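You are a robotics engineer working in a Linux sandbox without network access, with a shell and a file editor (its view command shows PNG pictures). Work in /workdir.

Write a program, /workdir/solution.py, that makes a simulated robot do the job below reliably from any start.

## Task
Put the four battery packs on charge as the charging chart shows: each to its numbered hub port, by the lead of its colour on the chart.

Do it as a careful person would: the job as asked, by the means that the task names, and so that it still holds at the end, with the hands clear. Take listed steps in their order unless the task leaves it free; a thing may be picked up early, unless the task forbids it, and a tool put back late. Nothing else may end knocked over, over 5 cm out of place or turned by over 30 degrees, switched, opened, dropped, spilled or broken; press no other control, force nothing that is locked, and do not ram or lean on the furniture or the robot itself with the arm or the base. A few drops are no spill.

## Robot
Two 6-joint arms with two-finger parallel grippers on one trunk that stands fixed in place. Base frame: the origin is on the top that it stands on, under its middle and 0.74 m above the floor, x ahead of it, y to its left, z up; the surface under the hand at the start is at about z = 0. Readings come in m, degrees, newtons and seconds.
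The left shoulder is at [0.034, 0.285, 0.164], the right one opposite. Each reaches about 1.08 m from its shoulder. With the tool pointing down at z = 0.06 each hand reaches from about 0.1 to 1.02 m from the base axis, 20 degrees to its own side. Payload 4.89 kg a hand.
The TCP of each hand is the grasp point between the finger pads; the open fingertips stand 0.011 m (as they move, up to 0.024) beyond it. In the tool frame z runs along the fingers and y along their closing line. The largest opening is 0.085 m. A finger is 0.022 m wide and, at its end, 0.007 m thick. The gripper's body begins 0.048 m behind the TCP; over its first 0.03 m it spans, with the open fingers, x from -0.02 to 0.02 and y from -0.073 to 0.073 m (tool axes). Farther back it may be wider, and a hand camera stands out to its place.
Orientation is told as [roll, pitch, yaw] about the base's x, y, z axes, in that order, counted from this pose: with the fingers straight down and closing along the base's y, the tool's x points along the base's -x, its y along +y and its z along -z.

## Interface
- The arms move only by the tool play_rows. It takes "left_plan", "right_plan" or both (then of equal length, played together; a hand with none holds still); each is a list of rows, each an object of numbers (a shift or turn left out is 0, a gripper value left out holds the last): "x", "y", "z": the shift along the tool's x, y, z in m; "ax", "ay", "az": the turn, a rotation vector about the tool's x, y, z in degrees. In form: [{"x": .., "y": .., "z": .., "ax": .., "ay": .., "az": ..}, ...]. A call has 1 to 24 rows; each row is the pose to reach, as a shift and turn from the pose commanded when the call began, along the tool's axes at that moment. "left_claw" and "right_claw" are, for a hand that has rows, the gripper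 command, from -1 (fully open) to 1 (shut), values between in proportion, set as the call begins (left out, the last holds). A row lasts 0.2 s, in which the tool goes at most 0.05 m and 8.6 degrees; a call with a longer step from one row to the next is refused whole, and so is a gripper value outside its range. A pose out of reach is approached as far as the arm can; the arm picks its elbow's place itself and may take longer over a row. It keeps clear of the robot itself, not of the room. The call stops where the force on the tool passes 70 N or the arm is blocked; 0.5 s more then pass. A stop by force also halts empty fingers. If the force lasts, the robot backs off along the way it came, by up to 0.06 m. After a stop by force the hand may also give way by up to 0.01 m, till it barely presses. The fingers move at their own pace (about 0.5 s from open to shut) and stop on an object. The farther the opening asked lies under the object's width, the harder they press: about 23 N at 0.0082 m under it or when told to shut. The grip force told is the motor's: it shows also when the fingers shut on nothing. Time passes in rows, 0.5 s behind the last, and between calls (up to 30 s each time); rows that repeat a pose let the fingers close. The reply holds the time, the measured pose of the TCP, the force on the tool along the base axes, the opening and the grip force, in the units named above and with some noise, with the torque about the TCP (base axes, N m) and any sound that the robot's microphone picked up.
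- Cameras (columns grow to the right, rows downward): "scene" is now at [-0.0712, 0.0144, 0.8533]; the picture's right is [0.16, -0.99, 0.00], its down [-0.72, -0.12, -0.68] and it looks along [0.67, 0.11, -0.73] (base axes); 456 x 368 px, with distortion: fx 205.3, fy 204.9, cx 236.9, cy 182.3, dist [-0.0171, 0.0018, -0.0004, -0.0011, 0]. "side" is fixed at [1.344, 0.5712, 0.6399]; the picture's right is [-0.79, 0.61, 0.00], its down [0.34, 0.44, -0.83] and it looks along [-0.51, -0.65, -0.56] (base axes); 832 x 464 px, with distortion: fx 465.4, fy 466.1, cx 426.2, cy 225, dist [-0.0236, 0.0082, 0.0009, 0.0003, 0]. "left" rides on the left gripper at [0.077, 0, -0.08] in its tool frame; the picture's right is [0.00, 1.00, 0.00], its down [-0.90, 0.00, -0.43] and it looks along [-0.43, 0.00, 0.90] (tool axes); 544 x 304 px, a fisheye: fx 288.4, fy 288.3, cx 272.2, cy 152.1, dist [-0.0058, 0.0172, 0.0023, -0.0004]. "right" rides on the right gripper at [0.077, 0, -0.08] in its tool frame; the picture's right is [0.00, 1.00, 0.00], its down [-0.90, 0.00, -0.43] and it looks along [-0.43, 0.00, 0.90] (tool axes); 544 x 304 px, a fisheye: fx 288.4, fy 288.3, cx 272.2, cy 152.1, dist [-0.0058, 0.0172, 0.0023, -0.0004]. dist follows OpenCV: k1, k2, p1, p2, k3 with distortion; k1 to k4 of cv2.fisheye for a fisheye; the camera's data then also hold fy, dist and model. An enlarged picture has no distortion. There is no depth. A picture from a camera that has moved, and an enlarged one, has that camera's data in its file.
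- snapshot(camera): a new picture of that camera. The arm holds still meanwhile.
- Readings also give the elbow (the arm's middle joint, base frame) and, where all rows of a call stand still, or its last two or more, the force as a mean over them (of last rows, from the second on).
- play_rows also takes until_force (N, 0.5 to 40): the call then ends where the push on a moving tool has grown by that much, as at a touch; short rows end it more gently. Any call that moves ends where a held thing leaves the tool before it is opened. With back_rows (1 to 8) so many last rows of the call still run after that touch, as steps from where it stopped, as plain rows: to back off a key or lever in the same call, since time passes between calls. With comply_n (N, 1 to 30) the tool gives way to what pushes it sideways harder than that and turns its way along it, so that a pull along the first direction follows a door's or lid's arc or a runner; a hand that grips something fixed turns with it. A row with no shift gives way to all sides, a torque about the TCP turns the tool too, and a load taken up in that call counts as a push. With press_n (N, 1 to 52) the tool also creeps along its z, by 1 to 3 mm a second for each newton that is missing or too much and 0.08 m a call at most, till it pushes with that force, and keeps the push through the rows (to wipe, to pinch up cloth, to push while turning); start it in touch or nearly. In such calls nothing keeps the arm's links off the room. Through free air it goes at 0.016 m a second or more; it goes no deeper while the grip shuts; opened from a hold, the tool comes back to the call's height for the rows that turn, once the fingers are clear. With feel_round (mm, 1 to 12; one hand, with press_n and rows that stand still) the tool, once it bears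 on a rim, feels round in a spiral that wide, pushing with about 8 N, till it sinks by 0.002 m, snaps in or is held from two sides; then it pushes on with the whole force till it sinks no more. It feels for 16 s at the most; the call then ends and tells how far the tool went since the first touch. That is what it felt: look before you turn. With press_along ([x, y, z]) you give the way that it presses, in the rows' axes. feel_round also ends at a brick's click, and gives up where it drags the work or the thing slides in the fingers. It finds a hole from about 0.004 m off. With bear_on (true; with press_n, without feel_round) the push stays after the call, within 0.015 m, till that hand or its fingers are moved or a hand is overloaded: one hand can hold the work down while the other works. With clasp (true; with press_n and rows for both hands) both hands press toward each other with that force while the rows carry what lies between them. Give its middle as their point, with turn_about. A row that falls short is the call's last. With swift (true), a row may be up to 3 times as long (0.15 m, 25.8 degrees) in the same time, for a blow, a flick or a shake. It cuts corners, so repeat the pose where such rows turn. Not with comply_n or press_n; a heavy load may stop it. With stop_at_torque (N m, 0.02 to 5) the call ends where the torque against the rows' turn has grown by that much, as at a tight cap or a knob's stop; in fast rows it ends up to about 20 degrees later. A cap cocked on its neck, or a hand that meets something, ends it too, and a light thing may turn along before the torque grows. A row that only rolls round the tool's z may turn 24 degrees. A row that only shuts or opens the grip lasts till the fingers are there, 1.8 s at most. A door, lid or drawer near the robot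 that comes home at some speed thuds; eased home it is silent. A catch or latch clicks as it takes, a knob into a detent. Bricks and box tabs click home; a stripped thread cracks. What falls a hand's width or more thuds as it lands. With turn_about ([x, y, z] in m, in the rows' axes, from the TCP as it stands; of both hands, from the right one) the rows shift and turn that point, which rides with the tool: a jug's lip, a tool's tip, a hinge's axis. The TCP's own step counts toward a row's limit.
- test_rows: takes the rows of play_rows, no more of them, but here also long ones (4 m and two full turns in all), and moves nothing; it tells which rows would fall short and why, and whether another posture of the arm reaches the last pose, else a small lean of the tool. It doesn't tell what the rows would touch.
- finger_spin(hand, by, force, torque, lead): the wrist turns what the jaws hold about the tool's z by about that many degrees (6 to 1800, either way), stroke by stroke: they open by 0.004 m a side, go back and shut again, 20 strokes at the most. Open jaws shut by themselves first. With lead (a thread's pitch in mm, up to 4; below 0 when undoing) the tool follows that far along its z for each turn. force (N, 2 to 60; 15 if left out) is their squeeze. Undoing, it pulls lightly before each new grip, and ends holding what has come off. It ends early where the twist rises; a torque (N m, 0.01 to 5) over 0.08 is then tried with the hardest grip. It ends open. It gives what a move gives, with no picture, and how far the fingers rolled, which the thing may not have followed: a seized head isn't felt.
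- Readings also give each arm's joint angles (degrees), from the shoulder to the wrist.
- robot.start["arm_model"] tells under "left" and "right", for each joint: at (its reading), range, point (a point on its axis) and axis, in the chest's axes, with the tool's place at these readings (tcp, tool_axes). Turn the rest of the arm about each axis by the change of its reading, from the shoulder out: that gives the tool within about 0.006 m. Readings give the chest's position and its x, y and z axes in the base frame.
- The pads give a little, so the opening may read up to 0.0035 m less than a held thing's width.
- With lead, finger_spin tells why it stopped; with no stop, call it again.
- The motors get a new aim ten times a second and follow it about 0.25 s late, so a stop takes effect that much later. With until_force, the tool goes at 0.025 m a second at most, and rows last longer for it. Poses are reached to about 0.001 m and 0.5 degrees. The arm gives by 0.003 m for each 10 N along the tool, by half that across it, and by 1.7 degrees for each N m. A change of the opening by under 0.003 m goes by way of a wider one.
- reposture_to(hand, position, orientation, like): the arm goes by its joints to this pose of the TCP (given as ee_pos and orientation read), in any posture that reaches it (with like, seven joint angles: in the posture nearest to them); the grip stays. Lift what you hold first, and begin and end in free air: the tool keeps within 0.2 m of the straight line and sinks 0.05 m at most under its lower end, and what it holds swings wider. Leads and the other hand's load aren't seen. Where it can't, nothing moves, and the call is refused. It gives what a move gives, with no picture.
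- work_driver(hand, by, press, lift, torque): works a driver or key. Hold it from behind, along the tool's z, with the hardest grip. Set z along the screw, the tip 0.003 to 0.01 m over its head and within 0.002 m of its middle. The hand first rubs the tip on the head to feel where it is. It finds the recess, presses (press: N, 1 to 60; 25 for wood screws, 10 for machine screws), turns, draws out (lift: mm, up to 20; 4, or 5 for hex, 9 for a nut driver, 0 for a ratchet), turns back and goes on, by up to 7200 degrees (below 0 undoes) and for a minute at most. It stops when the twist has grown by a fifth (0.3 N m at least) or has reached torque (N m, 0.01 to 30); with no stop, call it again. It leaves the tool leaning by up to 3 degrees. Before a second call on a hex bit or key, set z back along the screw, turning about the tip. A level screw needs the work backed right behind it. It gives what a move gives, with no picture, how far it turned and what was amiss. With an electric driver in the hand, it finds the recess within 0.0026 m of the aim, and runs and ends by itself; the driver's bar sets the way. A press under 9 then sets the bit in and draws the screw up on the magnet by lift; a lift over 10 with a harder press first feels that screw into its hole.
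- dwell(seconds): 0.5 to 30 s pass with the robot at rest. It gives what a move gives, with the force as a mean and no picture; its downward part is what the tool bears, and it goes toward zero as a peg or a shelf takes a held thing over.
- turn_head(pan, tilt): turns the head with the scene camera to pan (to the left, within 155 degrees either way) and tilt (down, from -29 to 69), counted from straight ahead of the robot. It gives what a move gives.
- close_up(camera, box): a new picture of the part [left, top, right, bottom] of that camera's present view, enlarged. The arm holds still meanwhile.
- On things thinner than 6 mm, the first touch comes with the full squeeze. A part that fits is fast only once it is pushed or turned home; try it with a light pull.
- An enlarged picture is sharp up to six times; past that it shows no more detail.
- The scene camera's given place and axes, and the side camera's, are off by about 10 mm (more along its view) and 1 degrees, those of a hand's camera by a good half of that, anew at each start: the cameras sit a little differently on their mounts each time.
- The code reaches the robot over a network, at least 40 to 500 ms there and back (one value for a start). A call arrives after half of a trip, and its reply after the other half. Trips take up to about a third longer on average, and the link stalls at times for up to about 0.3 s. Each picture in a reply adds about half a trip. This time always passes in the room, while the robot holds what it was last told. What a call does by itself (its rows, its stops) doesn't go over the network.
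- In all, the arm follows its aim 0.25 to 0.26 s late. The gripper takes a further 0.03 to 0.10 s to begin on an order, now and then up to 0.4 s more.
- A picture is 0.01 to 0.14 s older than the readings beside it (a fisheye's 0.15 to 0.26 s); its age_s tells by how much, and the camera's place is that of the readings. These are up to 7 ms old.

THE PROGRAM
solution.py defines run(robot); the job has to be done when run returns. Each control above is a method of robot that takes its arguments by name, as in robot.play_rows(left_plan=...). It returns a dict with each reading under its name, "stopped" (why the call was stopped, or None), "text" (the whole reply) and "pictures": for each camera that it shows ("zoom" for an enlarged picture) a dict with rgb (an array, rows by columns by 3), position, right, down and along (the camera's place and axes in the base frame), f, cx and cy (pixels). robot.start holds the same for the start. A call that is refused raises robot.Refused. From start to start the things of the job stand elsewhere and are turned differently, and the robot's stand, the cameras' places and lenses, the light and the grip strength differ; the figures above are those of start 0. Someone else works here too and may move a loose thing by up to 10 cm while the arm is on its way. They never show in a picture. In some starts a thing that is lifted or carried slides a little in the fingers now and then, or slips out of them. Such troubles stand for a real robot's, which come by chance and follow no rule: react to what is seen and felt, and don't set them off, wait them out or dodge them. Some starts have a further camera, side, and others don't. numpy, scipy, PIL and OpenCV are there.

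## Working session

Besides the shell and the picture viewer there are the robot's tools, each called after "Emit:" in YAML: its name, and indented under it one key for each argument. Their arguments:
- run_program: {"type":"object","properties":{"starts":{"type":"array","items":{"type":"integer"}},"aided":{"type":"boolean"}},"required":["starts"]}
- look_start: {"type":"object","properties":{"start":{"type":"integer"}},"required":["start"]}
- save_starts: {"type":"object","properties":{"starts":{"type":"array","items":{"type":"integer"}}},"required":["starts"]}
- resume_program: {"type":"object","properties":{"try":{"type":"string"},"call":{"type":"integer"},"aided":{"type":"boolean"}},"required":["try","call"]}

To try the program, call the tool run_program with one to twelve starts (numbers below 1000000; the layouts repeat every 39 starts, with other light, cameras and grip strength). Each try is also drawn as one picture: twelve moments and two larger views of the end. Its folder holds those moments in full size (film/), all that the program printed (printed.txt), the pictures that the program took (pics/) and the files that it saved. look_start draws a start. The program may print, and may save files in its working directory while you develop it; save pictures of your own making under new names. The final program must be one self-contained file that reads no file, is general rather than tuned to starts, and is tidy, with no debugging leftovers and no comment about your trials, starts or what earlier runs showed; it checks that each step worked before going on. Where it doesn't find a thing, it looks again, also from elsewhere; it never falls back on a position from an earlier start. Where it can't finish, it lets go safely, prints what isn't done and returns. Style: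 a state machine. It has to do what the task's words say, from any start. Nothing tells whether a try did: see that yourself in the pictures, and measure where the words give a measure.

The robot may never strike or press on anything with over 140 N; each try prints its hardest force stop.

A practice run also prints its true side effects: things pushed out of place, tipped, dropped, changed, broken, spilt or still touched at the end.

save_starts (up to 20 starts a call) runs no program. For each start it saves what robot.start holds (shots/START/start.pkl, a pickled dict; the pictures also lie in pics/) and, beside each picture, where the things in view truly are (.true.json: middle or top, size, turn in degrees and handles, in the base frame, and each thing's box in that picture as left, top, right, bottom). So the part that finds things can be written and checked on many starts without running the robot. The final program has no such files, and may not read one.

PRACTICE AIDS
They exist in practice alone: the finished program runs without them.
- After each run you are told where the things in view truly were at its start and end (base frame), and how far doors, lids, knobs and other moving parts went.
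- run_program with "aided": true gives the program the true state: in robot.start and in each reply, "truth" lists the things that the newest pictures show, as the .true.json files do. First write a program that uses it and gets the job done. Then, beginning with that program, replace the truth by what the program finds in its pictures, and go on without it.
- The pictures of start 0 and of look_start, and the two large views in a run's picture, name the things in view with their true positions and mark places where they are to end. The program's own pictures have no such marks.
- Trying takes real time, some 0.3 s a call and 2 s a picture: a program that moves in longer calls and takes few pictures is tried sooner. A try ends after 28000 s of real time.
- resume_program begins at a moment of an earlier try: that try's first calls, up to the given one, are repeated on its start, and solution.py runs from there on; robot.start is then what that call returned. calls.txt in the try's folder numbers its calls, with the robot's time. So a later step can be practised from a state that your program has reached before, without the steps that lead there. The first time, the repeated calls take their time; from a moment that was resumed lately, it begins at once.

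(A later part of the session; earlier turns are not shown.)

```bash
cd /workdir && cat dev/hook.py && cat dev/brief.py && cat tmp/t_plan.py && cat tmp/t_trace.py
```

```text
# ======== practice only ========
import pickle, time, traceback
np.set_printoptions(precision=4, suppress=True, linewidth=200)
_LOG = open('log.txt', 'w'); _KNOWN = {}; _N = [0]; _STATE = ['']; _VIEWS = {}
def log(*a): print(*a, file=_LOG, flush=True)
_print = print
def print(*a, **k):
    _print(*a, **k)
    if 'file' not in k: log('>>', *a)
_call = Link.call
def call(self, control, **k):
    r = _call(self, control, **k); _N[0] += 1
    for t in r.get('truth', []): _KNOWN[t['name']] = t
    x = [l for l in r['text'].split('\n') if 'heard' in l or 'leant' in l or 'felt' in l or 'feel' in l]
    if x or (r.get('stopped') and 'as much as was asked' not in r['stopped']): log('      !', _N[0], control, (r.get('stopped') or '').split('; the commanded')[0].replace('the force on the tool changed by as much as was asked', 'touch'), x)
    return r
Link.call = call
_look = Arm.look
def look(self, *a):
    v = _look(self, *a)
    tag = '%03d_%s' % (_N[0], _STATE[0])
    _VIEWS[tag] = dict(pictures=v.pictures, tcp=v.tcp, axes=v.axes, mount=v.mount, truth={k: t for k, t in _KNOWN.items()}, extra={})
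    return v
Arm.look = look
_push = Arm.push
def push(self, shift, force, **k):
    p = self.tcp; r = _push(self, shift, force, **k)
    log('      push', _N[0], (shift * 1000).round(1), force, 'from', p, 'went', ((self.tcp - p) * 1000).round(1), 'F', self.reading('wrist_force'), bool(r['stopped']), 'gap', self.gap)
    return r
Arm.push = push
_JOB = []
_move = Arm.move
def move(self, tcp, axes=None, **k):
    j = _JOB[0]; ax = self.axes if axes is None else axes
    if j.row and _STATE[0] not in ('make_room', 'tidy_up') and distance(tcp, self.tcp) > .03:
        c = [self.clearance(self.tcp + s * (tcp - self.tcp), axes_between(self.axes, ax, s), j.obstacles(j.leaflet)) for s in np.linspace(0, 1, 5)]
        if min(c) < .007: log('      tight', _N[0], self.tcp, tcp, np.round(np.array(c) * 1000))
    return _move(self, tcp, axes, **k)
Arm.move = lambda self, tcp, axes=None, pace=ROW_SHIFT: move(self, tcp, axes, pace=pace)
def _nm(p): return p.colour[0] + p.kind.name[0].upper()
def _truth(plug):
    t = _KNOWN.get(str(plug))
    if not t: return ''
    yaw = t['yaw'] - 90; c = np.array(t['centre']) + heading(yaw) * (plug.kind.tip[0] - 0.008) / 2
    return 'true %s yaw %.0f tilt %s z %s' % (c, yaw, t['tilt'], t['foot_top_z'])
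_fis = find_in_socket
def find_in_socket(view, seat, step):
    p = _fis(view, seat, step)
    log('      socket', _nm(seat), 'dy %.2f' % (seat.middle[1] - view.tcp[1]), p and '%s yaw %.1f m%.2f' % (((p.middle - seat.middle) * 1000)[:2].round(1), p.yaw, p.match), _truth(seat))
    return p
_up = uppermost
def uppermost(view, point, *c):
    r = _up(view, point, *c); log('      uppermost', _N[0], point, c, r); return r
def _trace(name):
    f = getattr(Job, name)
    def g(self):
        _STATE[0] = name; t0 = time.process_time()
        log('[%d t=%.0f] %s %s' % (_N[0], self.link.readings['time_s'], name, self.arm.name))
        r = f(self)
        if name == 'overview':
            log('      loose', ['%s %.3f %.3f %.0f m%.2f' % (_nm(p), *p.middle[:2], p.yaw, p.match) for l in self.leads.values() for p in l.plugs if not p.home], 'latched', sorted(c[0] + k.name[0].upper() for c, k in self.latched), 'cpu %.1f' % (time.process_time() - t0))
            if _VIEWS: _VIEWS[max(_VIEWS)]['extra'] = {c: l.line for c, l in self.leads.items()}
        if name == 'choose':
            c = self.planner.best(tuple(self.leads.values()), self.twist, self.arm)
            log('      W', self.twist, 'course %.1f' % c.cost, ' '.join('%s%s%s' % (_nm(s.plug), s.arm.name[0] if s.arm else '?', '(%.1f)' % s.hardship if s.hardship > .3 else '') for s in c.steps), 'W', c.twist, '->', r.__name__, self.plug and _nm(self.plug), self.goal and not self.goal.home and self.goal.middle, 'cpu %.1f' % (time.process_time() - t0))
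        if name.startswith('inspect') and r.__name__ == 'grasp':
            g_ = self.grip; log('      %s %s yaw %.1f m%.2f' % (_nm(self.plug), self.plug.middle, self.plug.yaw, self.plug.match), _truth(self.plug), '| grip back %.3f yaw %.0f tilt %d w %.3f raised %.3f draw %.3f' % ((g_.point - self.plug.middle) @ heading(self.plug.yaw), g_.yaw, g_.tilt, g_.width, g_.raised, g_.draw), 'direct' if self.goal.home else 'shift to %s' % self.goal.middle)
        if name == 'grasp': log('      gap', self.arm.gap, self.arm.reading('finger_force'), 'offset', self.offset)
        if name in ('make_room', 'tidy_up', 'look_for_leaflet'): log('      ', self.leaflet)
        if name == 'survey': log('      ', self.hub, self.facing, self.arm.mount, {k: v[:2] for k, v in self.labels.items() if k in LETTERS})
        return r
    g.__name__ = name; setattr(Job, name, g)
for _n in 'look_for_leaflet survey read_plan assign_sockets make_room overview check_crossings choose inspect inspect_socket grasp pull_out lift carry insert release lay_down recover tidy_up'.split():
    if hasattr(Job, _n): _trace(_n)
def run(robot):
    try: _JOB.append(Job(robot)); _JOB[0].run()
    except Exception: log(traceback.format_exc()); raise
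    finally: pickle.dump(_VIEWS, open('views.pkl', 'wb'))
"""brief.py BATCH: one line a try, with troubles."""
import sys, glob, re
for d in sorted(glob.glob('/workdir/runs/%s*' % sys.argv[1]), key=lambda d: int(d.split('start')[-1])):
    L = open(d + '/log.txt').read().split('\n'); out = []; last = ''
    for l in L:
        if l.startswith('['): last = l
        if l.startswith('[') and 'make_room' in l: out.append('|' + l.split()[-1][0])
        m = re.match(r'\s+(\w\w) \[.*grip back (\S+) .* raised (\S+) draw (\S+) (direct|shift)', l)
        if m: out.append(m[1] + ('' if m[5] == 'direct' else '>') + ('~' if float(m[4]) else '') + ('^' if float(m[3]) > .002 else '') + ('c' if float(m[3]) == 0 else ''))
        m = re.match(r'\s+W (-?\d+) course', l)
        if m and m[1] != '0': out.append('W' + m[1])
        if l.startswith('[') and 'inspect_socket' in l: out.append('SOCK')
        if l.startswith('>>') and 'chart:' not in l: out.append('\n      ' + last.split(']')[0] + '] ' + l[3:150] + '\n     ')
        if 'heard' in l and 'snap' not in l or 'leant' in l or 'Traceback' in l: out.append('\n      ' + l.strip()[:150] + '\n     ')
    print(d.split('/')[-1], ' '.join(out).rstrip())
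import sys, time; sys.path.insert(0,'/workdir/dev')
from views import *
from main import *
from lean import R
from reach import layout
np.set_printoptions(precision=3, suppress=True)
def nm(p): return p.colour[0] + p.kind.name[0].upper()
def ushape(a, b):
    t = np.linspace(0, 1, 60)[:, None] 
    best = None
    for k in np.arange(.05, .25, .004):
        p, q = a.behind(k), b.behind(k); r = distance(p, q) * .62
        c = (1 - t) ** 3 * p + 3 * t * (1 - t) ** 2 * (p + r * heading(a.yaw)) + 3 * t * t * (1 - t) * (q + r * heading(b.yaw)) + t ** 3 * q
        c = np.vstack([a.middle, c, b.middle]); e = abs(distance(c[1:], c[:-1]).sum() - .475)
        if best is None or e < best[0]: best = e, c
    return Lead((a, b), resample(best[1], 25))
def job(s):
    hy, chart, plugs = layout(s); j = Job(R(s)); j.chart = chart
    j.leaflet = Stand(np.array([.235, hy, .262]), 180.)
    j.labels = {d: np.array([.71, hy + port_offset(d), .06]) for d in DIGITS}
    j.labels.update({l: np.array([.6955, hy + o, .041]) for l, o in zip('ABCD', (-.31, -.2, .2, .31))})
    j.plan = dict(green=('A', '2'), red=('B', '4'), yellow=('C', '3'), blue=('D', '6'))
    def swap(): j.arm, j.other = j.other, j.arm
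    j.swap_arms = swap; swap(); j.assign_sockets()
    j.leads = {c: ushape(plugs[c, LARGE], plugs[c, SMALL]) for c in COLOURS if (c, LARGE) in plugs and (c, SMALL) in plugs}
    return j
def draw(j):
    im = np.full((190, 500, 3), 200, np.uint8); col = dict(red=(220, 30, 30), green=(20, 150, 50), blue=(30, 60, 220), yellow=(230, 190, 0))
    px = lambda c: np.int32(((c - [.72, j.hub[1] - .5, 0]) / .002)[:, 1::-1]).copy()
    for c, l in j.leads.items():
        cv2.polylines(im, [px(l.line)], False, col[c], 2)
        for p in l.plugs: cv2.polylines(im, [px(np.array([p.behind(-.012), p.behind(.012)]))], False, col[c], 7 if p.kind is LARGE else 5)
    return im
if __name__ == '__main__':
    ims = []; lab = []
    for s in map(int, sys.argv[1].split(',')):
      for sign in (1, -1):
        j = job(s); out = []; t0 = time.time()
        if len(j.leads) < 4: print(s, 'incomplete'); break
        I = j.leads[j.rivals[0]].net_crossings(j.leads[j.rivals[1]]); j.twist = I * sign
        if I == 0 and sign < 0: continue
        out.append('W%+d' % j.twist)
        for n in range(20):
            t = time.time(); st = j.choose().__name__
            if st == 'tidy_up': break
            if st == 'make_room': out.append('|'); continue
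            leads = tuple(j.leads.values()); cr = crowding(leads, j.plug); goal = j.goal
            if goal.home and (cr > 2 or not j.direct_grip(j.arm, j.plug)): goal = j.best_shift(j.plug, j.any_grip(j.arm, j.plug))[1]
            ims.append(draw(j)); lab.append('%d %s' % (s, nm(j.plug)))
            new, added, _ = j.planner.outcome(leads, goal); j.twist += added
            j.leads = {l.colour: replace(l, doubt=0.0) for l in new}; j.setbacks = 0
            if goal.home: j.latched.add(goal.key)
            out.append(nm(j.plug) + ('' if goal.home else '>') + ('(%.1f)' % cr if cr > .3 else ''))
        ims.append(draw(j)); lab.append('end')
        print(s, ' '.join(out), 'W%+d' % j.twist, '%.0fs' % (time.time() - t0), flush=True)
    mont(ims[:48], 4, labels=lab)
import sys, time, glob; sys.path.insert(0,'/workdir/dev')
from views import *
from main import *
SEAT = {('green', SMALL): -.31, ('red', SMALL): -.2, ('yellow', SMALL): .2, ('blue', SMALL): .31, ('green', LARGE): -.054, ('yellow', LARGE): -.018, ('red', LARGE): .018, ('blue', LARGE): .09}
bad = []; L = []
for run in sys.argv[1:]:
    V = load(run); hy = [float(l.split()[2] if l.split()[0] == '[' else l.split()[1]) for l in open('runs/%s/log.txt' % run) if "'A':" in l][0]
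    row = Row(.73, hy - .36, hy + .36)
    for k, v in V.items():
        if 'overview' not in k: continue
        patch = Patch(v, np.array([.885, hy, .0045]), .45, 1.1, .001); T = true_plugs(v); lines = []; worst = 0
        for c in COLOURS:
            if (c, LARGE) not in T or (c, SMALL) not in T: continue
            if not v.shows(np.array([T[c, kk].middle + .025 * a * Y for kk in KINDS for a in (-1, 1)])): continue
            seats = [Plug(c, kk, np.array([.7305 + kk.body[0] / 2, hy + SEAT[c, kk], .028]), 0., True) for kk in KINDS if not T[c, kk].lying]
            t = time.time(); lead = find_lead(patch, row, c, seats, seats); t = time.time() - t
            if not lead: print(run, k, c, 'not found'); continue
            err = max(distance(p.middle, T[p.key].middle) for p in lead.plugs)
            if err > .006: print(run, k, c, 'plug off by %.3f' % err)
            pts = patch.points[patch.shown(c) & (patch.points[..., 0] > .80) & (patch.points[..., 0] < 1.04)][::5]; ln = resample(lead.line, 200)
            miss = (distance(pts[:, None], ln[None]).min(axis=1) > .022).mean() if len(pts) else 0
            L.append((distance(lead.line[1:], lead.line[:-1]).sum(), miss, t)); lines.append(lead.line); worst = max(worst, miss)
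        if worst > .05:
            im = np.ascontiguousarray(v.sample(patch.points).astype(np.uint8))
            for line in lines:
                for p in np.int32(((resample(line, 60) - patch.points[0, 0]) / .001)[:, 1::-1]): cv2.circle(im, tuple(map(int, p)), 2, (0, 0, 0), -1)
            bad.append((worst, run[4:] + k[:4], cv2.resize(im[60:], None, fx=.55, fy=.55, interpolation=cv2.INTER_AREA)))
L = np.array(L); print(len(L), 'length', np.percentile(L[:, 0], [0, 5, 50, 95, 100]), 'miss>5%', (L[:, 1] > .05).sum(), 'time', L[:, 2].mean())
bad.sort(key=lambda b: -b[0])
if bad: mont([b[2] for b in bad[:18]], 3, labels=['%s %.2f' % (b[1], b[0]) for b in bad[:18]])
```

```bash
cd /workdir && cat src/c_labels.py src/d_things.py && head -c 1200 src/b_glyphs.py && tail -c 1200 src/b_glyphs.py
```

```text
DIGITS, LETTERS = "123456", "ABCD"
PORT_PITCH, SOCKET_HEIGHT = 0.036, 0.028
HUB_TOP, PACK_TOP = 0.060, 0.041
DIGIT_SETBACK, LETTER_SETBACK = 0.020, 0.0345


def parse_shapes(text, names, pixel):
    rows = [line.split() for line in text.strip().splitlines()]
    return {name: (np.pad(np.float32([[".+#".index(c) for c in row[i]] for row in rows]), 1), pixel)
            for i, name in enumerate(names)}


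SHAPES = {**parse_shapes(DIGIT_SHAPES, DIGITS, 0.0015), **parse_shapes(LETTER_SHAPES, LETTERS, 0.002)}


def label_map(view, name, centre, rows, columns, step, scale=1.0, down=X, right=Y):
    """How well the label matches at each point of a flat patch; gives the matches and the points."""
    shape, pixel = SHAPES[name]
    size = np.round(np.array(shape.shape) * pixel * scale / step).astype(int)
    template = cv2.resize(shape, tuple(size[::-1]), interpolation=cv2.INTER_CUBIC)
    points = grid(centre, rows, columns, step, down, right)
    span = (np.array(points.shape[:2]) + size - 1) * step
    grey = view.sample(grid(centre, *span, step, down, right)).mean(axis=-1)
    grey[::2, ::2] += 2.0  # a blank area would match anything
    match = cv2.matchTemplate(grey, template, cv2.TM_CCOEFF_NORMED)
    return (np.abs(match) if name in LETTERS else match), points


def peak(values, points):
    """The highest value and its point, refined between the pixels."""
    row, column = np.unravel_index(np.argmax(values[1:-1, 1:-1]), np.array(values.shape) - 2)
    near, around = values[row:row + 3, column:column + 3], points[row:row + 3, column:column + 3]
    point = around[1, 1].copy()
    for (before, middle, after), way in ((near[:, 1], around[2, 1] - point), (near[1], around[1, 2] - point)):
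        point += way * np.clip((after - before) / max(2 * (2 * middle - before - after), 1e-9), -1, 1)
    return near[1, 1], point


def find_label(view, name, near, reach=0.022):
    """The middle of a label on the hub or a pack, or None."""
    match, point = peak(*label_map(view, name, near, 2 * reach, 2 * reach, 0.0005))
    return point if match > 0.85 else None


def port_offset(digit):
    return (DIGITS.index(digit) - (len(DIGITS) - 1) / 2) * PORT_PITCH


def hub_middle(labels):
    return np.mean([labels[digit] for digit in DIGITS], axis=0)


def find_hub(view):
    """The middle of the hub's row of digits, or None. Their pitch also sets the camera's depth in its mount."""
    centre, found = at_height(view.camera()[0], HUB_TOP), []
    for depth in np.linspace(-0.028, 0.028, 9):
        view.mount = np.array([0.0, 0.0, depth, 0.0, 0.0, 0.0])
        maps = [label_map(view, digit, centre + port_offset(digit) * Y, 0.4, 0.9, 0.001)[0] for digit in DIGITS]
        found.append((*peak(np.mean(maps, axis=0), grid(centre, 0.4, 0.9, 0.001)), view.mount))
    match, point, view.mount = max(found, key=lambda entry: entry[0])
    return point if match > 0.7 else None


def find_packs(views, hub):
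    """The letters of the packs in line with the hub, as far as the views show them."""
    centre = at_height(hub, PACK_TOP)
    found = {name: max((peak(*label_map(view, name, centre, 0.12, 1.0, 0.001)) for view in views),
                       key=lambda entry: entry[0]) for name in LETTERS}
    return {name: point for name, (match, point) in found.items() if match > 0.87}


def fit_labels(views, guesses):
    """Fits the camera's mount, the hub and those letters that the views show twice or more near their guesses.

    Gives the labels' places, the hub's yaw and the typical miss in mm; the views take the mount.
    """
    sightings = [(view, name, find_label(view, name, near)) for view in views for name, near in guesses.items()]
    counts = Counter(name for _, name, point in sightings if point is not None)
    letters = [name for name in LETTERS if counts[name] >= 2]
    rays = [(view, name, (point - view.camera()[0]) @ view.camera()[1])
            for view, name, point in sightings if point is not None and name in [*DIGITS, *letters]]
    if len({id(view) for view, _, _ in rays}) < 4 or len(rays) < 16:
        raise Trouble("too few labels were seen to calibrate the hand's camera")

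    def places(values):
        hub, across = at_height(values[6:8], HUB_TOP), heading(values[8] + 90)
        return {**{digit: hub + port_offset(digit) * across for digit in DIGITS},
                **{name: at_height(values[9 + 2 * i:], PACK_TOP) for i, name in enumerate(letters)}}

    def misses(values):
        where, found = places(values), [values[:3] / 0.02, values[3:6] / 0.05]
        for view, name, ray in rays:
            view.mount = values[:6]
            place, axes = view.camera()
            found.append((view.slide_to_height(place + axes @ ray, where[name][2]) - where[name])[:2] * 1000)
        return np.concatenate(found)

    begin = np.concatenate([views[0].mount, hub_middle(guesses)[:2], [0.0], *(guesses[name][:2] for name in letters)])
    fit = least_squares(misses, begin, loss="soft_l1", f_scale=0.3, x_scale="jac")
    for view in views:
        view.mount = fit.x[:6]
    return places(fit.x), fit.x[8], np.median(np.abs(fit.fun))


def calibrate(views, hub):
    """The labels' places and the hub's yaw, from the view in which the hub was found and views from other sides."""
    labels = {digit: hub + port_offset(digit) * Y for digit in DIGITS}
    for view in views:
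        view.mount = views[0].mount
    for _ in range(3):
        labels, facing, miss = fit_labels(views, {**find_packs(views, hub_middle(labels)), **labels})
    if miss > 0.6:
        raise Trouble("the views of the hub do not agree")
    return labels, facing


@dataclass
class Row:
    """The hub and the packs as one block, by the x of their faces and the y of its ends."""
    face: float
    right: float
    left: float

    @cached_property
    def points(self):
        """Points of its top."""
        middle = np.array([self.face - 0.06, (self.left + self.right) / 2, HUB_TOP])
        return grid(middle, 0.135, self.left - self.right, 0.015).reshape(-1, 3)

    def gap(self, points):
        """How far points lie outside it, seen from above."""
        return np.max([points[..., 0] - self.face, self.right - points[..., 1], points[..., 1] - self.left], axis=0)


# ---------------------------------------------------------------- colours

COLOURS = ("red", "green", "blue", "yellow")
COLOURED = 0.5


def colour_maps(rgb):
    """For each lead colour, how strongly each pixel shows it against the grey around it; 1 is in full."""
    seen = rgb.max(axis=-1) > 0
    grey = np.median(rgb[seen], axis=0) if seen.any() else 1.0
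    red, green, blue = np.moveaxis(rgb / np.maximum(grey, 1.0), -1, 0)
    light = np.maximum(np.maximum(red, green), np.maximum(blue, 0.3))
    return {"red": (red - np.maximum(green, blue) - np.abs(green - blue)) / light / 0.68,
            "green": (green - np.maximum(red, blue)) / light / 0.40,
            "blue": (blue - np.maximum(red, green)) / light / 0.47,
            "yellow": (np.minimum(red, green) - blue - np.abs(red - green) / 2) / light / 0.45}


# ---------------------------------------------------------------- the chart and the leaflet

STAND_WIDTH, STAND_TOP, STAND_LEAN = 0.42, 0.262, 30.0
STAND_LENGTH = STAND_TOP / np.cos(np.radians(STAND_LEAN))
CHART_ROWS, CHART_LABEL_SIDE, CHART_LABEL_RISE = (0.204, 0.153, 0.102, 0.051), 0.152, 0.006


@dataclass
class Stand:
    """A leaning board, by the middle of its top edge and the way that it faces."""
    top: np.ndarray
    yaw: float

    @property
    def right(self):
        return heading(self.yaw + 90)

    @property
    def down(self):
        return turn("z", self.yaw) @ turn("y", -STAND_LEAN) @ -Z

    def point(self, aside, up):
        """A point of the board, aside from its middle and up from its foot."""
        return self.top + np.multiply.outer(aside, self.right) + np.multiply.outer(STAND_LENGTH - up, self.down)

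    @cached_property
    def points(self):
        return self.point(*np.meshgrid(np.linspace(-0.5, 0.5, 29) * STAND_WIDTH,
                                       np.linspace(0, STAND_LENGTH, 16))).reshape(-1, 3)


def find_leaflet(view):
    """The bright board that faces the robot, by the contrast along its outline, or None."""
    picture = view.pictures[0]
    light = np.log(cv2.GaussianBlur(picture["rgb"].astype(np.float32).mean(axis=-1), (0, 0), 1.0) + 5.0)
    half, share = STAND_WIDTH / 2, np.linspace(0.05, 0.95, 8)

    def outline(board, inset):
        sides = [board.point(np.full(8, s * (half - inset)), share * STAND_LENGTH) for s in (-1, 1)]
        top = board.point(half * np.array([-0.95, -0.9, -0.85, -0.8, 0.8, 0.85, 0.9, 0.95]),
                          np.full(8, STAND_LENGTH - 2 * inset))
        return np.vstack([*sides, top])

    def contrast(tops, yaw):
        inside, outside = (cv2.remap(light, view.project(tops + outline(Stand(STAND_TOP * Z, yaw), inset), picture),
                                     None, cv2.INTER_LINEAR, borderMode=cv2.BORDER_REPLICATE)
                           for inset in (0.006, -0.006))
        return np.minimum(inside - outside, 0.4).mean(axis=-1) + 0.05 * (inside - outside).mean(axis=-1)

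    best, middle, yaw = 0.0, at_height(view.camera()[0], 0.0), 180.0
    for rows, columns, step, turns in ((0.24, 0.5, 0.004, np.arange(-12, 13, 3)),
                                       (0.016, 0.016, 0.001, np.arange(-2, 2.1, 0.5))):
        tops = grid(middle, rows, columns, step).reshape(-1, 1, 3)
        values = np.array([contrast(tops, angle) for angle in yaw + turns])
        which, where = np.unravel_index(np.argmax(values), values.shape)
        best, middle, yaw = values.max(), tops[where, 0], yaw + turns[which]
    return Stand(at_height(middle, STAND_TOP), yaw) if best > 0.2 else None


def read_chart(view, guess):
    """The chart's stand and its rows as {colour: (letter, digit)}, or None."""
    points = grid(guess.point(0.0, 0.14), 0.25, 0.72, 0.001, guess.down, guess.right)
    bars = []
    for colour, strength in colour_maps(view.sample(points)).items():
        _, parts, boxes, _ = cv2.connectedComponentsWithStats(np.uint8(strength > COLOURED))
        if len(boxes) < 2 or boxes[1:, cv2.CC_STAT_WIDTH].max() < 150:
            return None
        rows, columns = np.nonzero(parts == 1 + np.argmax(boxes[1:, cv2.CC_STAT_WIDTH]))
        ends = [points[rows[end], columns[end]].mean(axis=0)
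                for end in (columns < columns.min() + 10, columns > columns.max() - 10)]
        bars.append((colour, ends))
    bars.sort(key=lambda bar: -bar[1][0][2])
    ends = np.array([[view.slide_to_height(end, guess.point(0.0, up)[2]) for end in bar[1]]
                     for bar, up in zip(bars, CHART_ROWS)])
    along = (ends[:, 1] - ends[:, 0]).mean(axis=0)
    chart = Stand(np.zeros(3), np.degrees(np.arctan2(-along[0], along[1])))
    chart = Stand(ends.mean(axis=(0, 1)) - chart.point(0.0, np.mean(CHART_ROWS)), chart.yaw)

    def read(names, aside, up, scale):
        centre = chart.point(aside, up + CHART_LABEL_RISE)
        matches = sorted((max(label_map(view, name, centre, 0.03, 0.03, 0.001, scale * size, chart.down,
                                        chart.right)[0].max() for size in (0.9, 1.0, 1.1)), name) for name in names)
        return matches[-1][1] if matches[-1][0] > max(0.7, matches[-2][0] + 0.05) else None

    plan = {colour: (read(LETTERS, -CHART_LABEL_SIDE, up, 0.77), read(DIGITS, CHART_LABEL_SIDE, up, 1.1))
            for (colour, _), up in zip(bars, CHART_ROWS)}
    labels = {label for row in plan.values() for label in row}
    return (chart, plan) if None not in labels and len(labels) == 2 * len(plan) else None


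# ---------------------------------------------------------------- plugs

@dataclass(frozen=True)
class PlugKind:
    """Sizes as length, width and height; hold is how far behind the body's middle it is held."""
    name: str
    body: tuple
    tip: tuple
    hold: float


LARGE = PlugKind("large", (0.028, 0.016, 0.009), (0.0095, 0.012, 0.0045), 0.006)
SMALL = PlugKind("small", (0.026, 0.0125, 0.0085), (0.007, 0.0083, 0.0026), 0.004)
KINDS = (LARGE, SMALL)
CORD_ROOT, CORD_WIDTH, LYING_HEIGHT = (0.014, 0.0045, 0.0045), 0.004, 0.0045
CUBE = np.array([(x, y, z) for z in (0.5, -0.5) for x in (-0.5, 0.5) for y in (-0.5, 0.5)])


@dataclass(frozen=True, eq=False)
class Plug:
    """A plug, by its body's middle and the heading from its tip to its cord; home if it is latched in its socket."""
    colour: str
    kind: PlugKind
    middle: np.ndarray
    yaw: float
    home: bool = False
    match: float = 0.0
    largeness: float = 0.0

    def __str__(self):
        return f"{self.kind.name} {self.colour} plug"

    @property
    def key(self):
        return self.colour, self.kind

    @property
    def lying(self):
        return self.middle[2] < SOCKET_HEIGHT / 2

    def behind(self, length):
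        return self.middle + heading(self.yaw) * length

    def corners(self):
        """The corners of the cord's root, the body and the tip, the upper four of each first."""
        root, body, tip = CORD_ROOT, self.kind.body, self.kind.tip
        boxes = [CUBE * root + X * (body[0] + root[0]) / 2, CUBE * body, CUBE * tip - X * (body[0] + tip[0]) / 2]
        return np.array(boxes) @ turn("z", self.yaw).T + self.middle


class Patch:
    """A level patch of a view, with its colour maps."""

    def __init__(self, view, centre, rows, columns, step):
        self.view, self.step, self.height = view, step, centre[2]
        self.points = grid(centre, rows, columns, step)
        rgb = view.sample(self.points)
        light = rgb.max(axis=-1)
        self.dark, self.maps = light <= 0.4 * np.percentile(light, 75), colour_maps(rgb)

    def outline(self, plug):
        """The pixels that the coloured parts of the plug would cover."""
        pixels = (self.view.slide_to_height(plug.corners(), self.height) - self.points[0, 0])[..., 1::-1] / self.step
        cord, body, tip = np.int32(np.round(pixels * 16))
        mask = np.zeros(self.points.shape[:2], np.uint8)
        for corners, value in ((cord, 1), (body, 1), (tip, 0), (body[:4], 1)):
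            cv2.fillConvexPoly(mask, cv2.convexHull(np.ascontiguousarray(corners)), value, shift=4)
        return mask > 0

    def shown(self, *colours):
        return np.max([self.maps[colour] for colour in colours], axis=0) > COLOURED

    def near(self, mask, reach):
        return cv2.distanceTransform(np.uint8(~mask), cv2.DIST_L2, 5) * self.step < reach

    def area(self, mask):
        """In square millimetres."""
        return mask.sum() * (1000 * self.step) ** 2

    def local(self, point, yaw):
        """How far each pixel lies from the point along the heading, and to its left."""
        return np.moveaxis(((self.points - point) @ turn("z", yaw))[..., :2], -1, 0)

    def lumps(self, colour):
        """The middles of the spots of this colour that are thicker than a cord, whatever cords lie over them."""
        size = round(0.009 / self.step)
        mostly = cv2.blur(np.float32(self.shown(colour)), (size, size)) > 0.5
        count, parts = cv2.connectedComponents(np.uint8(mostly & ~self.near(~self.shown(*COLOURS), 0.0045)))
        spots = sorted((self.points[parts == i] for i in range(1, count)), key=len, reverse=True)
        return [spot.mean(axis=0) for spot in spots]

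    def follow_cord(self, plug, length):
        """Points of the plug's cord with its heading there, as far as it is seen."""
        point, yaw, trail = plug.behind(0.018), plug.yaw, []
        for _ in range(round(length / 0.006)):
            along, across = self.local(point + heading(yaw) * 0.006, yaw)
            here = self.shown(plug.colour) & (np.abs(along) < 0.003) & (np.abs(across) < 0.005)
            aside = across[here].mean() if here.any() else 0.0
            point = point + heading(yaw) * 0.006 + heading(yaw + 90) * aside
            yaw += 0.6 * np.degrees(np.arctan2(aside, 0.006))
            if here.any():
                trail.append((point, yaw))
        return trail


def fit_plug(view, colour, near, step, kinds=KINDS, yaw=None):
    """The plug of this colour whose outline fits best at near, from yaw if given; match tells how well, up to 1."""
    patch = Patch(view, near, 0.08, 0.08, step)
    strength = patch.maps[colour]
    worth = np.clip(4 * strength / max(np.percentile(strength, 97), 0.7) - 1.8, -1, 1)
    worth[patch.shown(*COLOURS) & ~patch.shown(colour)] = 0

    def placed(kind, values):
        return Plug(colour, kind, near + np.array([*values[:2], 0.0]) / 1000, wrap(values[2]))

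    def loss(values, kind):
        return -worth[patch.outline(placed(kind, values))].sum()

    def best_fit(kind):
        line = min(range(0, 180, 10), key=lambda angle: loss((0, 0, angle), kind)) if yaw is None else yaw
        simplex = np.vstack([np.zeros(3), np.diag([3.0, 3.0, 8.0])])
        begins = [np.array([0.0, 0.0, line + flip]) for flip in ((0, 180) if yaw is None else (0,))]
        return min((minimize(loss, begin, (kind,), "Nelder-Mead",
                             options={"initial_simplex": begin + simplex, "xatol": 0.1, "fatol": np.inf})
                    for begin in begins), key=lambda fit: fit.fun)

    fits = {kind: best_fit(kind) for kind in kinds}
    largeness = fits[kinds[0]].fun / min(fits[kinds[-1]].fun, -1.0) - 0.88
    kind = kinds[0 if largeness > 0 else -1]
    plug = placed(kind, fits[kind].x)
    mask, shown = patch.outline(plug), worth > 0
    match = (shown & mask).sum() / max(((shown & patch.near(mask, 0.003)) | (mask & (worth < 0))).sum(), 1)
    return replace(plug, match=match, largeness=largeness * (match - 0.5) ** 2)


def find_in_socket(view, seat, step):
    """The plug that the view shows in the socket of this seat, home or not; else None."""
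    plug = fit_plug(view, seat.colour, seat.middle, step, (seat.kind,), seat.yaw)
    out, aside, _ = (plug.middle - seat.middle) @ turn("z", seat.yaw)
    if plug.match > 0.5 and -0.005 < out < seat.kind.tip[0] - 0.001 and abs(aside) < 0.007:
        return plug if abs(wrap(plug.yaw - seat.yaw)) < 22 else None


# ---------------------------------------------------------------- printed labels

DIGIT_SHAPES = """
.......+++...... ......++++...... ......++++...... .........+++.... ...++++++++++... ......++++......
.....+####...... ....#######+.... ....#######+.... ........####+... ..+##########... ....+######+....
...+######...... ...#########+... ...#########+... .......#####+... ..+##########... ...+########+...
..+#######...... ..+####++####... ..####+++####... ......+#####+... ..+###+++++++... ...####++####...
..###++###...... ..####...+###+.. ..###+...+###+.. ......######+... ..+###.......... ..+###+...##+...
..++..+###...... ..+++.....###+.. ..+++.....###+.. .....###+###+... ..+###.......... ..####..........
......+###...... .........+###+.. .........+###... ....+##+.###+... ..+###.++++..... ..###+..........
......+###...... .........####... .......++####... ....###..###+... ..##########+... ..###++####+....
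......+###...... ........####+... ......#####+.... ...###+..###+... ..###########... ..###########...
......+###...... .......#####.... ......#####+.... ..+##+...###+... ..#####++#####.. ..#####++####+..
......+###...... ......#####..... ......#######... ..###....###+... ..++++..###+... .+####............... ..+###.........####..
.....####...###+..... ..+###++++++####+.... .+###+............... ..+###.........####+.
.....###+...+###..... ..+############+..... .+###+............... ..+###+........+###+.
....+###....+###+.... ..##############+.... .+###+............... ..####+........####+.
....####....+####.... ..+###+.....++####... .+###+............... ..####+........####+.
...+#############.... ..+###........+###+.. .+###+............... ..####+........####..
...##############+... ..####.........####.. .+####..........+.... ..+###+.......+####..
...###############... ..+###.........####.. ..####+........+###.. ..+###+.......####+..
..+####.......####+.. ..+###.........####.. ..+####+......+####.. ..+###+......#####...
..####+.......+###+.. ..+###+......+####+.. ...#####++..++####+.. ..####++++++#####+...
..####.........####.. ..+###############... ....##############... ..##############+....
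.+####.........####+. ..+#############+.... .....###########+.... ..#############+.....
.+###..........+###+. ..+++++++++++++...... ......++######+...... ..+#########++.......
..................... ..................... ..................... .....................
"""
```

```bash
cd /workdir && cat src/e_leads.py
```

```text
# ---------------------------------------------------------------- leads

LEAD_LENGTH, LEAD_POINTS = 0.475, 25
STIFFNESS, SET_SHARE, PLUG_DRAG, SOCKET_DRAG, LIFTED_POINTS = 2.5, 0.7, 8.0, 300.0, 4
FORECAST_DOUBT, WIDEST_SPAN = 0.012, 0.33
TRACE_STEP, TRACE_TURNS, TRACE_BEAM = 0.006, np.radians([-45, -28, -15, -6, 0, 6, 15, 28, 45]), 2000


def flat(points):
    """Points of the table as complex numbers."""
    return points @ [1, 1j, 0]


def resample(line, count):
    run = np.r_[0.0, np.cumsum(distance(line[1:], line[:-1]))]
    return np.array([np.interp(np.linspace(0, run[-1], count), run, values) for values in line.T]).T


class Crossing(NamedTuple):
    """Where one lead passes under another: from which side, and how far along each of them."""
    lower: str
    upper: str
    side: int
    along_lower: float
    along_upper: float

    def flipped(self):
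        return Crossing(self.upper, self.lower, -self.side, self.along_upper, self.along_lower)

    def slip(self, other):
        """How far it has to slide along the upper lead to become the other crossing."""
        return abs(self.along_upper - other.along_upper) if self[:3] == other[:3] else np.inf


@dataclass(frozen=True, eq=False)
class Lead:
    """A lead: its large and its small plug, its line from the one to the other, and how far that may be off."""
    plugs: tuple
    line: np.ndarray
    doubt: float = 0.0

    @property
    def colour(self):
        return self.plugs[0].colour

    @property
    def loose(self):
        return any(plug.lying for plug in self.plugs)

    def place(self, along):
        return np.array([np.interp(along, np.linspace(0, LEAD_LENGTH, LEAD_POINTS), values) for values in self.line.T])

    def line_from(self, kind):
        return self.line if kind is LARGE else self.line[::-1]

    def shows_in(self, view):
        return view.shows(np.array([plug.middle + aside * Y for plug in self.plugs for aside in (-0.025, 0.025)]))

    def spans(self, plug):
        """Whether the lead lets this plug go to its place without pulling at a socket."""
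        far = self.plugs[plug.kind is LARGE]
        return far.lying or distance(plug.behind(0.04), far.behind(0.04)) < WIDEST_SPAN

    @cache
    def moved(self, plug):
        """How the lead would lie with this plug carried to its place: bending and dragging as little as it can."""
        old, far = flat(self.line_from(plug.kind)), self.plugs[plug.kind is LARGE]
        begin, first, step = flat(plug.middle), np.radians(plug.yaw), LEAD_LENGTH / (LEAD_POINTS - 1)
        drag = np.ones(LEAD_POINTS - 1)
        drag[:LIFTED_POINTS], drag[-2:] = 0.0, PLUG_DRAG if far.lying else SOCKET_DRAG
        before = np.unwrap(np.r_[first, np.angle(np.diff(old))])[1:]

        def shape(angles):
            return begin + np.cumsum(step * np.exp(1j * np.r_[first, angles]))

        def work(angles):
            slip = shape(angles) - old[1:]
            size, bends = np.hypot(np.abs(slip), 0.003), np.diff(np.r_[first, angles]) - SET_SHARE * np.diff(before)
            pull = np.cumsum((drag * slip / size)[::-1])[::-1][1:]
            slope = (pull.conj() * 1j * step * np.exp(1j * angles)).real - 2 * STIFFNESS * np.diff(np.r_[bends, 0.0])
            return drag @ size + STIFFNESS * bends @ bends, slope

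        new = np.r_[begin, shape(minimize(work, before[1:], jac=True, method="L-BFGS-B").x)]
        line = np.c_[new.real, new.imag, np.full(LEAD_POINTS, LYING_HEIGHT)]
        if far.lying and abs(new[-1] - old[-1]) > 0.005:
            far = replace(far, middle=at_height(np.round(line[-1], 2), LYING_HEIGHT),
                          yaw=round(np.angle(new[-2] - new[-1], deg=True), -1))
        order = 1 if plug.kind is LARGE else -1
        return Lead((plug, far)[::order], line[::order], FORECAST_DOUBT)

    @cache
    def crowds(self, plug):
        """How much this lead is in the way of fingers that take the plug, from 0 to 1."""
        if not plug.lying:
            return 0.0
        line = self.line_from(plug.kind)[4:] if plug.colour == self.colour else self.line
        room = segment_distance(resample(line, 80), plug.behind(-0.012), plug.behind(0.010)).min()
        return float(np.clip((0.024 + self.doubt - room) / (0.008 + 1.5 * self.doubt), 0.0, 1.0))

    @cache
    def crossings(self, other):
        """The crossings with the other lead, each told as if this were the lower one."""
        a, b, step = flat(self.line), flat(other.line), LEAD_LENGTH / (LEAD_POINTS - 1)
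        way, other_way, apart = np.diff(a)[:, None], np.diff(b), b[:-1] - a[:-1, None]
        sine = (way.conj() * other_way).imag + 1e-15
        share, other_share = ((apart.conj() * along).imag / sine for along in (other_way, way))
        hits = zip(*np.nonzero((np.abs(share - 0.5) < 0.4999) & (np.abs(other_share - 0.5) < 0.4999)))
        return tuple(Crossing(self.colour, other.colour, int(np.sign(sine[i, j])),
                              step * (i + share[i, j]), step * (j + other_share[i, j])) for i, j in hits)


def trace_lead(patch, row, plugs):
    """The lead of these plugs: the smooth line of its length that keeps best to its colour.

    Given one plug only, the other is taken to lie hidden where that line ends.
    """
    first, last = plugs[0], plugs[-1]
    own = cv2.GaussianBlur(np.clip(patch.maps[first.colour], 0, 1).astype(np.float32), (0, 0), 1.0)
    hidden = patch.near(patch.dark, 0.008) & (row.gap(patch.points) > 0.02)
    toll = 1.0 - np.max([np.minimum(own / 0.8, 1.0), 0.65 * patch.shown(*COLOURS), 0.8 * hidden], axis=0)
    corner = patch.points[0, 0]
    begin, end = (flat(patch.view.slide_to_height(plug.behind(0.02), patch.height) - corner) for plug in (first, last))
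    trails, angles, costs, ends = np.array([[begin]]), np.radians([first.yaw]), np.zeros(1), []
    for length in np.arange(0.04 + TRACE_STEP, LEAD_LENGTH + 0.07, TRACE_STEP):
        angles = np.add.outer(angles, TRACE_TURNS).ravel()
        heads = trails[:, -1].repeat(len(TRACE_TURNS)) + TRACE_STEP * np.exp(1j * angles)
        costs = np.add.outer(costs, TRACE_TURNS ** 2).ravel()
        costs += map_coordinates(toll, np.array([heads.real, heads.imag]) / patch.step, order=1, cval=0.3)
        order = np.argsort(costs)
        cells = np.round(heads / 0.003) + 1000 * np.round(angles % (2 * np.pi) / 0.25)
        kept = order[np.sort(np.unique(cells[order], return_index=True)[1])[:TRACE_BEAM]]
        trails, angles, costs = np.c_[trails[kept // len(TRACE_TURNS)], heads[kept]], angles[kept], costs[kept]
        misses = 300 * np.abs(trails[:, -1] - end) + 2 * np.cos(angles - np.radians(last.yaw))
        totals = costs + misses * (last is not first)
        ends.append((totals.min() + 100 * max(abs(length - LEAD_LENGTH), 0.015), trails[np.argmin(totals)]))
    trail = min(ends, key=lambda entry: entry[0])[1]
    cord = corner + np.outer(trail.real, X) + np.outer(trail.imag, Y)
    if last is first:
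        last = Plug(first.colour, KINDS[first.kind is LARGE], cord[-1], np.angle(trail[-4] - trail[-1], deg=True))
    sag = np.maximum(np.arange(len(trail)) * TRACE_STEP / 4 - 0.004, 0.0)
    heights = np.maximum(np.maximum(first.middle[2] - sag, last.middle[2] - sag[::-1]), patch.height)
    line = resample(np.vstack([first.middle, patch.view.slide_to_height(cord, heights), last.middle]), LEAD_POINTS)
    line[:, 2], order = LYING_HEIGHT, 1 if first.kind is LARGE else -1
    return Lead((first, last)[::order], line[::order])


def apart_from(point, plugs, view):
    """Whether the view shows this point of the table clear of these plugs."""
    return all(distance(point, view.slide_to_height(plug.middle, LYING_HEIGHT)) > 0.012 for plug in plugs)


def find_plugs(patch, row, colour, socketed, latched):
    """The plugs of this colour: those seen in their sockets, and the loose ones found clear of the seats taken."""
    kinds, fits, loose = [kind for kind in KINDS if kind not in [plug.kind for plug in socketed]], [], []
    for spot in patch.lumps(colour)[:10] if kinds else []:
        if row.gap(patch.view.slide_to_height(spot, PACK_TOP)) > 0 < row.gap(spot) and spot[0] < row.face + 0.29:
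            fits.append(fit_plug(patch.view, colour, spot, 0.0005))
    for fit in sorted(fits, key=lambda fit: -fit.match):
        if fit.match > 0.65 and apart_from(fit.middle, socketed + latched + loose, patch.view):
            loose.append(fit)
    if len(loose) >= len(kinds):
        loose = sorted(loose[:len(kinds)], key=lambda fit: -fit.largeness)
        loose = [replace(fit, kind=kind) for fit, kind in zip(loose, kinds)]
    return socketed + loose


def uppermost(view, point, first, second):
    """1 if the cord of the first colour runs unbroken over the second's near the point, -1 if under it, else 0."""
    patch = Patch(view, point, 0.07, 0.07, 0.0004)
    meeting = patch.near(patch.shown(first), 0.002) & patch.near(patch.shown(second), 0.002)
    if not meeting.any():
        return 0
    nearest = patch.points[meeting][np.argmin(distance(patch.points[meeting], point))]
    window = patch.near(meeting & (distance(patch.points, nearest) < 0.014), 0.007)

    def wholeness(colour):
        areas = cv2.connectedComponentsWithStats(np.uint8(patch.shown(colour) & window))[2][1:, cv2.CC_STAT_AREA]
        return areas.max() / areas.sum()

    lead = wholeness(first) - wholeness(second)
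    return int(np.sign(lead)) if abs(lead) > 0.1 else 0


# ---------------------------------------------------------------- the order of the moves

SWAP_COST, SHIFT_COST, CROWDING_COST, HOOK_COST = 0.6, 1.3, 3.0, 10.0
LOOP_COST, NUDGE_COST, DRAG_COST, TUG_COST = 2.0, 0.4, 5.0, 1.0
MOST_SLIP = 0.12          # how far a cord slides under another without taking it along
LATER = 0.97              # what a cost counts for each step that it is put off


class Lay(NamedTuple):
    """How the leads lie: the crossings of each two of them, and the rivals' twist."""
    leads: tuple
    crossings: tuple
    twist: int


class Step(NamedTuple):
    arm: Arm
    plug: Plug
    hardship: float


class Course(NamedTuple):
    """The steps still to come, their whole cost, and the twist that they leave."""
    cost: float
    steps: tuple
    twist: int


def twist_of(crossings):
    return sum(crossing.side for crossing in crossings)


def crowding(lay, plug):
    return CROWDING_COST * sum(lead.crowds(plug) for lead in lay.leads)


class Planner:
    """Orders the moves so that no plug gets buried, no lead is dragged along, and two rival leads don't end hooked.

    A lead that is carried passes over the others, but stays under those that lay on it. The rivals are the two
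    leads that a hook would pull taut.
    """

    def __init__(self, seats, rivals, effort):
        self.seats, self.rivals = seats, rivals
        self.effort, self.meeting, self.best = cache(effort), cache(self.meeting), cache(self.best)

    def meeting(self, old, new, other, crossings):
        """For a lead carried from old to new: its crossings with the other, the twist added, and the harm done."""
        over, under, drag = list(new.crossings(other)), [], 0.0
        for before in (crossing for crossing in crossings if crossing.lower == old.colour):
            after = min(over, key=before.slip, default=None)
            slip = min(before.slip(after) / MOST_SLIP, 1.0) if after else 1.0
            if slip < 1.0:
                over.remove(after)
                under.append(after)
            drag += slip ** 2 + min(2 * distance(old.place(before.along_lower), new.place(before.along_lower)), 0.2)
        twist = twist_of(other.crossings(new)) - twist_of(other.crossings(old))
        harm = drag * (DRAG_COST if other.loose else TUG_COST) + NUDGE_COST * sum(map(new.crowds, other.plugs))
        return (frozenset(under + [crossing.flipped() for crossing in over]),
                twist if {old.colour, other.colour} == self.rivals else 0, harm)

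    def outcome(self, lay, plug):
        """The lay once this plug has been carried to its place, and the harm done."""
        old = next(lead for lead in lay.leads if lead.colour == plug.colour)
        new = old.moved(plug)
        pairs, twist, harm = list(lay.crossings), lay.twist, LOOP_COST * bool(new.crossings(new))
        for i, pair in enumerate(combinations(lay.leads, 2)):
            if old in pair:
                pairs[i], added, more = self.meeting(old, new, pair[pair[0] is old], pairs[i])
                twist, harm = twist + added, harm + more
        return Lay(tuple(new if lead is old else lead for lead in lay.leads), tuple(pairs), twist), harm

    def courses(self, lay, arm):
        """The best course for each first step."""
        for plug in (plug for lead in lay.leads for plug in lead.plugs if not plug.home):
            after, harm = self.outcome(lay, self.seats[plug.key])
            harm += crowding(lay, plug)
            for hand, effort in self.effort(plug).items():
                rest, step = self.best(after, hand), Step(hand, plug, effort + harm)
                cost = step.hardship + SWAP_COST * (hand is not arm) + LATER * rest.cost
                yield Course(cost, (step, *rest.steps), rest.twist)

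    def best(self, lay, arm):
        return min(self.courses(lay, arm), key=lambda course: course.cost,
                   default=Course(HOOK_COST * (abs(lay.twist) // 2), (), lay.twist))

    def best_shift(self, lay, arm, plug, places, limit):
        """The least cost under the limit if the plug is first laid at one of the places, and the plug so laid."""
        shifts, tried, best = [], Counter(), None
        for laid in places:
            after, harm = self.outcome(lay, laid)
            harm += crowding(lay, plug) + crowding(after, laid)
            shifts.append((SHIFT_COST + 2.0 * distance(plug.middle, laid.middle) + harm, after, laid))
        for cost, after, laid in sorted(shifts, key=lambda shift: shift[0]):
            pattern = after.twist, *map(len, after.crossings)
            tried[pattern] += 1
            if tried[pattern] <= 6 and cost < limit and cost + LATER * self.best(after, arm).cost < limit:
                limit, best = cost + LATER * self.best(after, arm).cost, laid
        return limit, best
```

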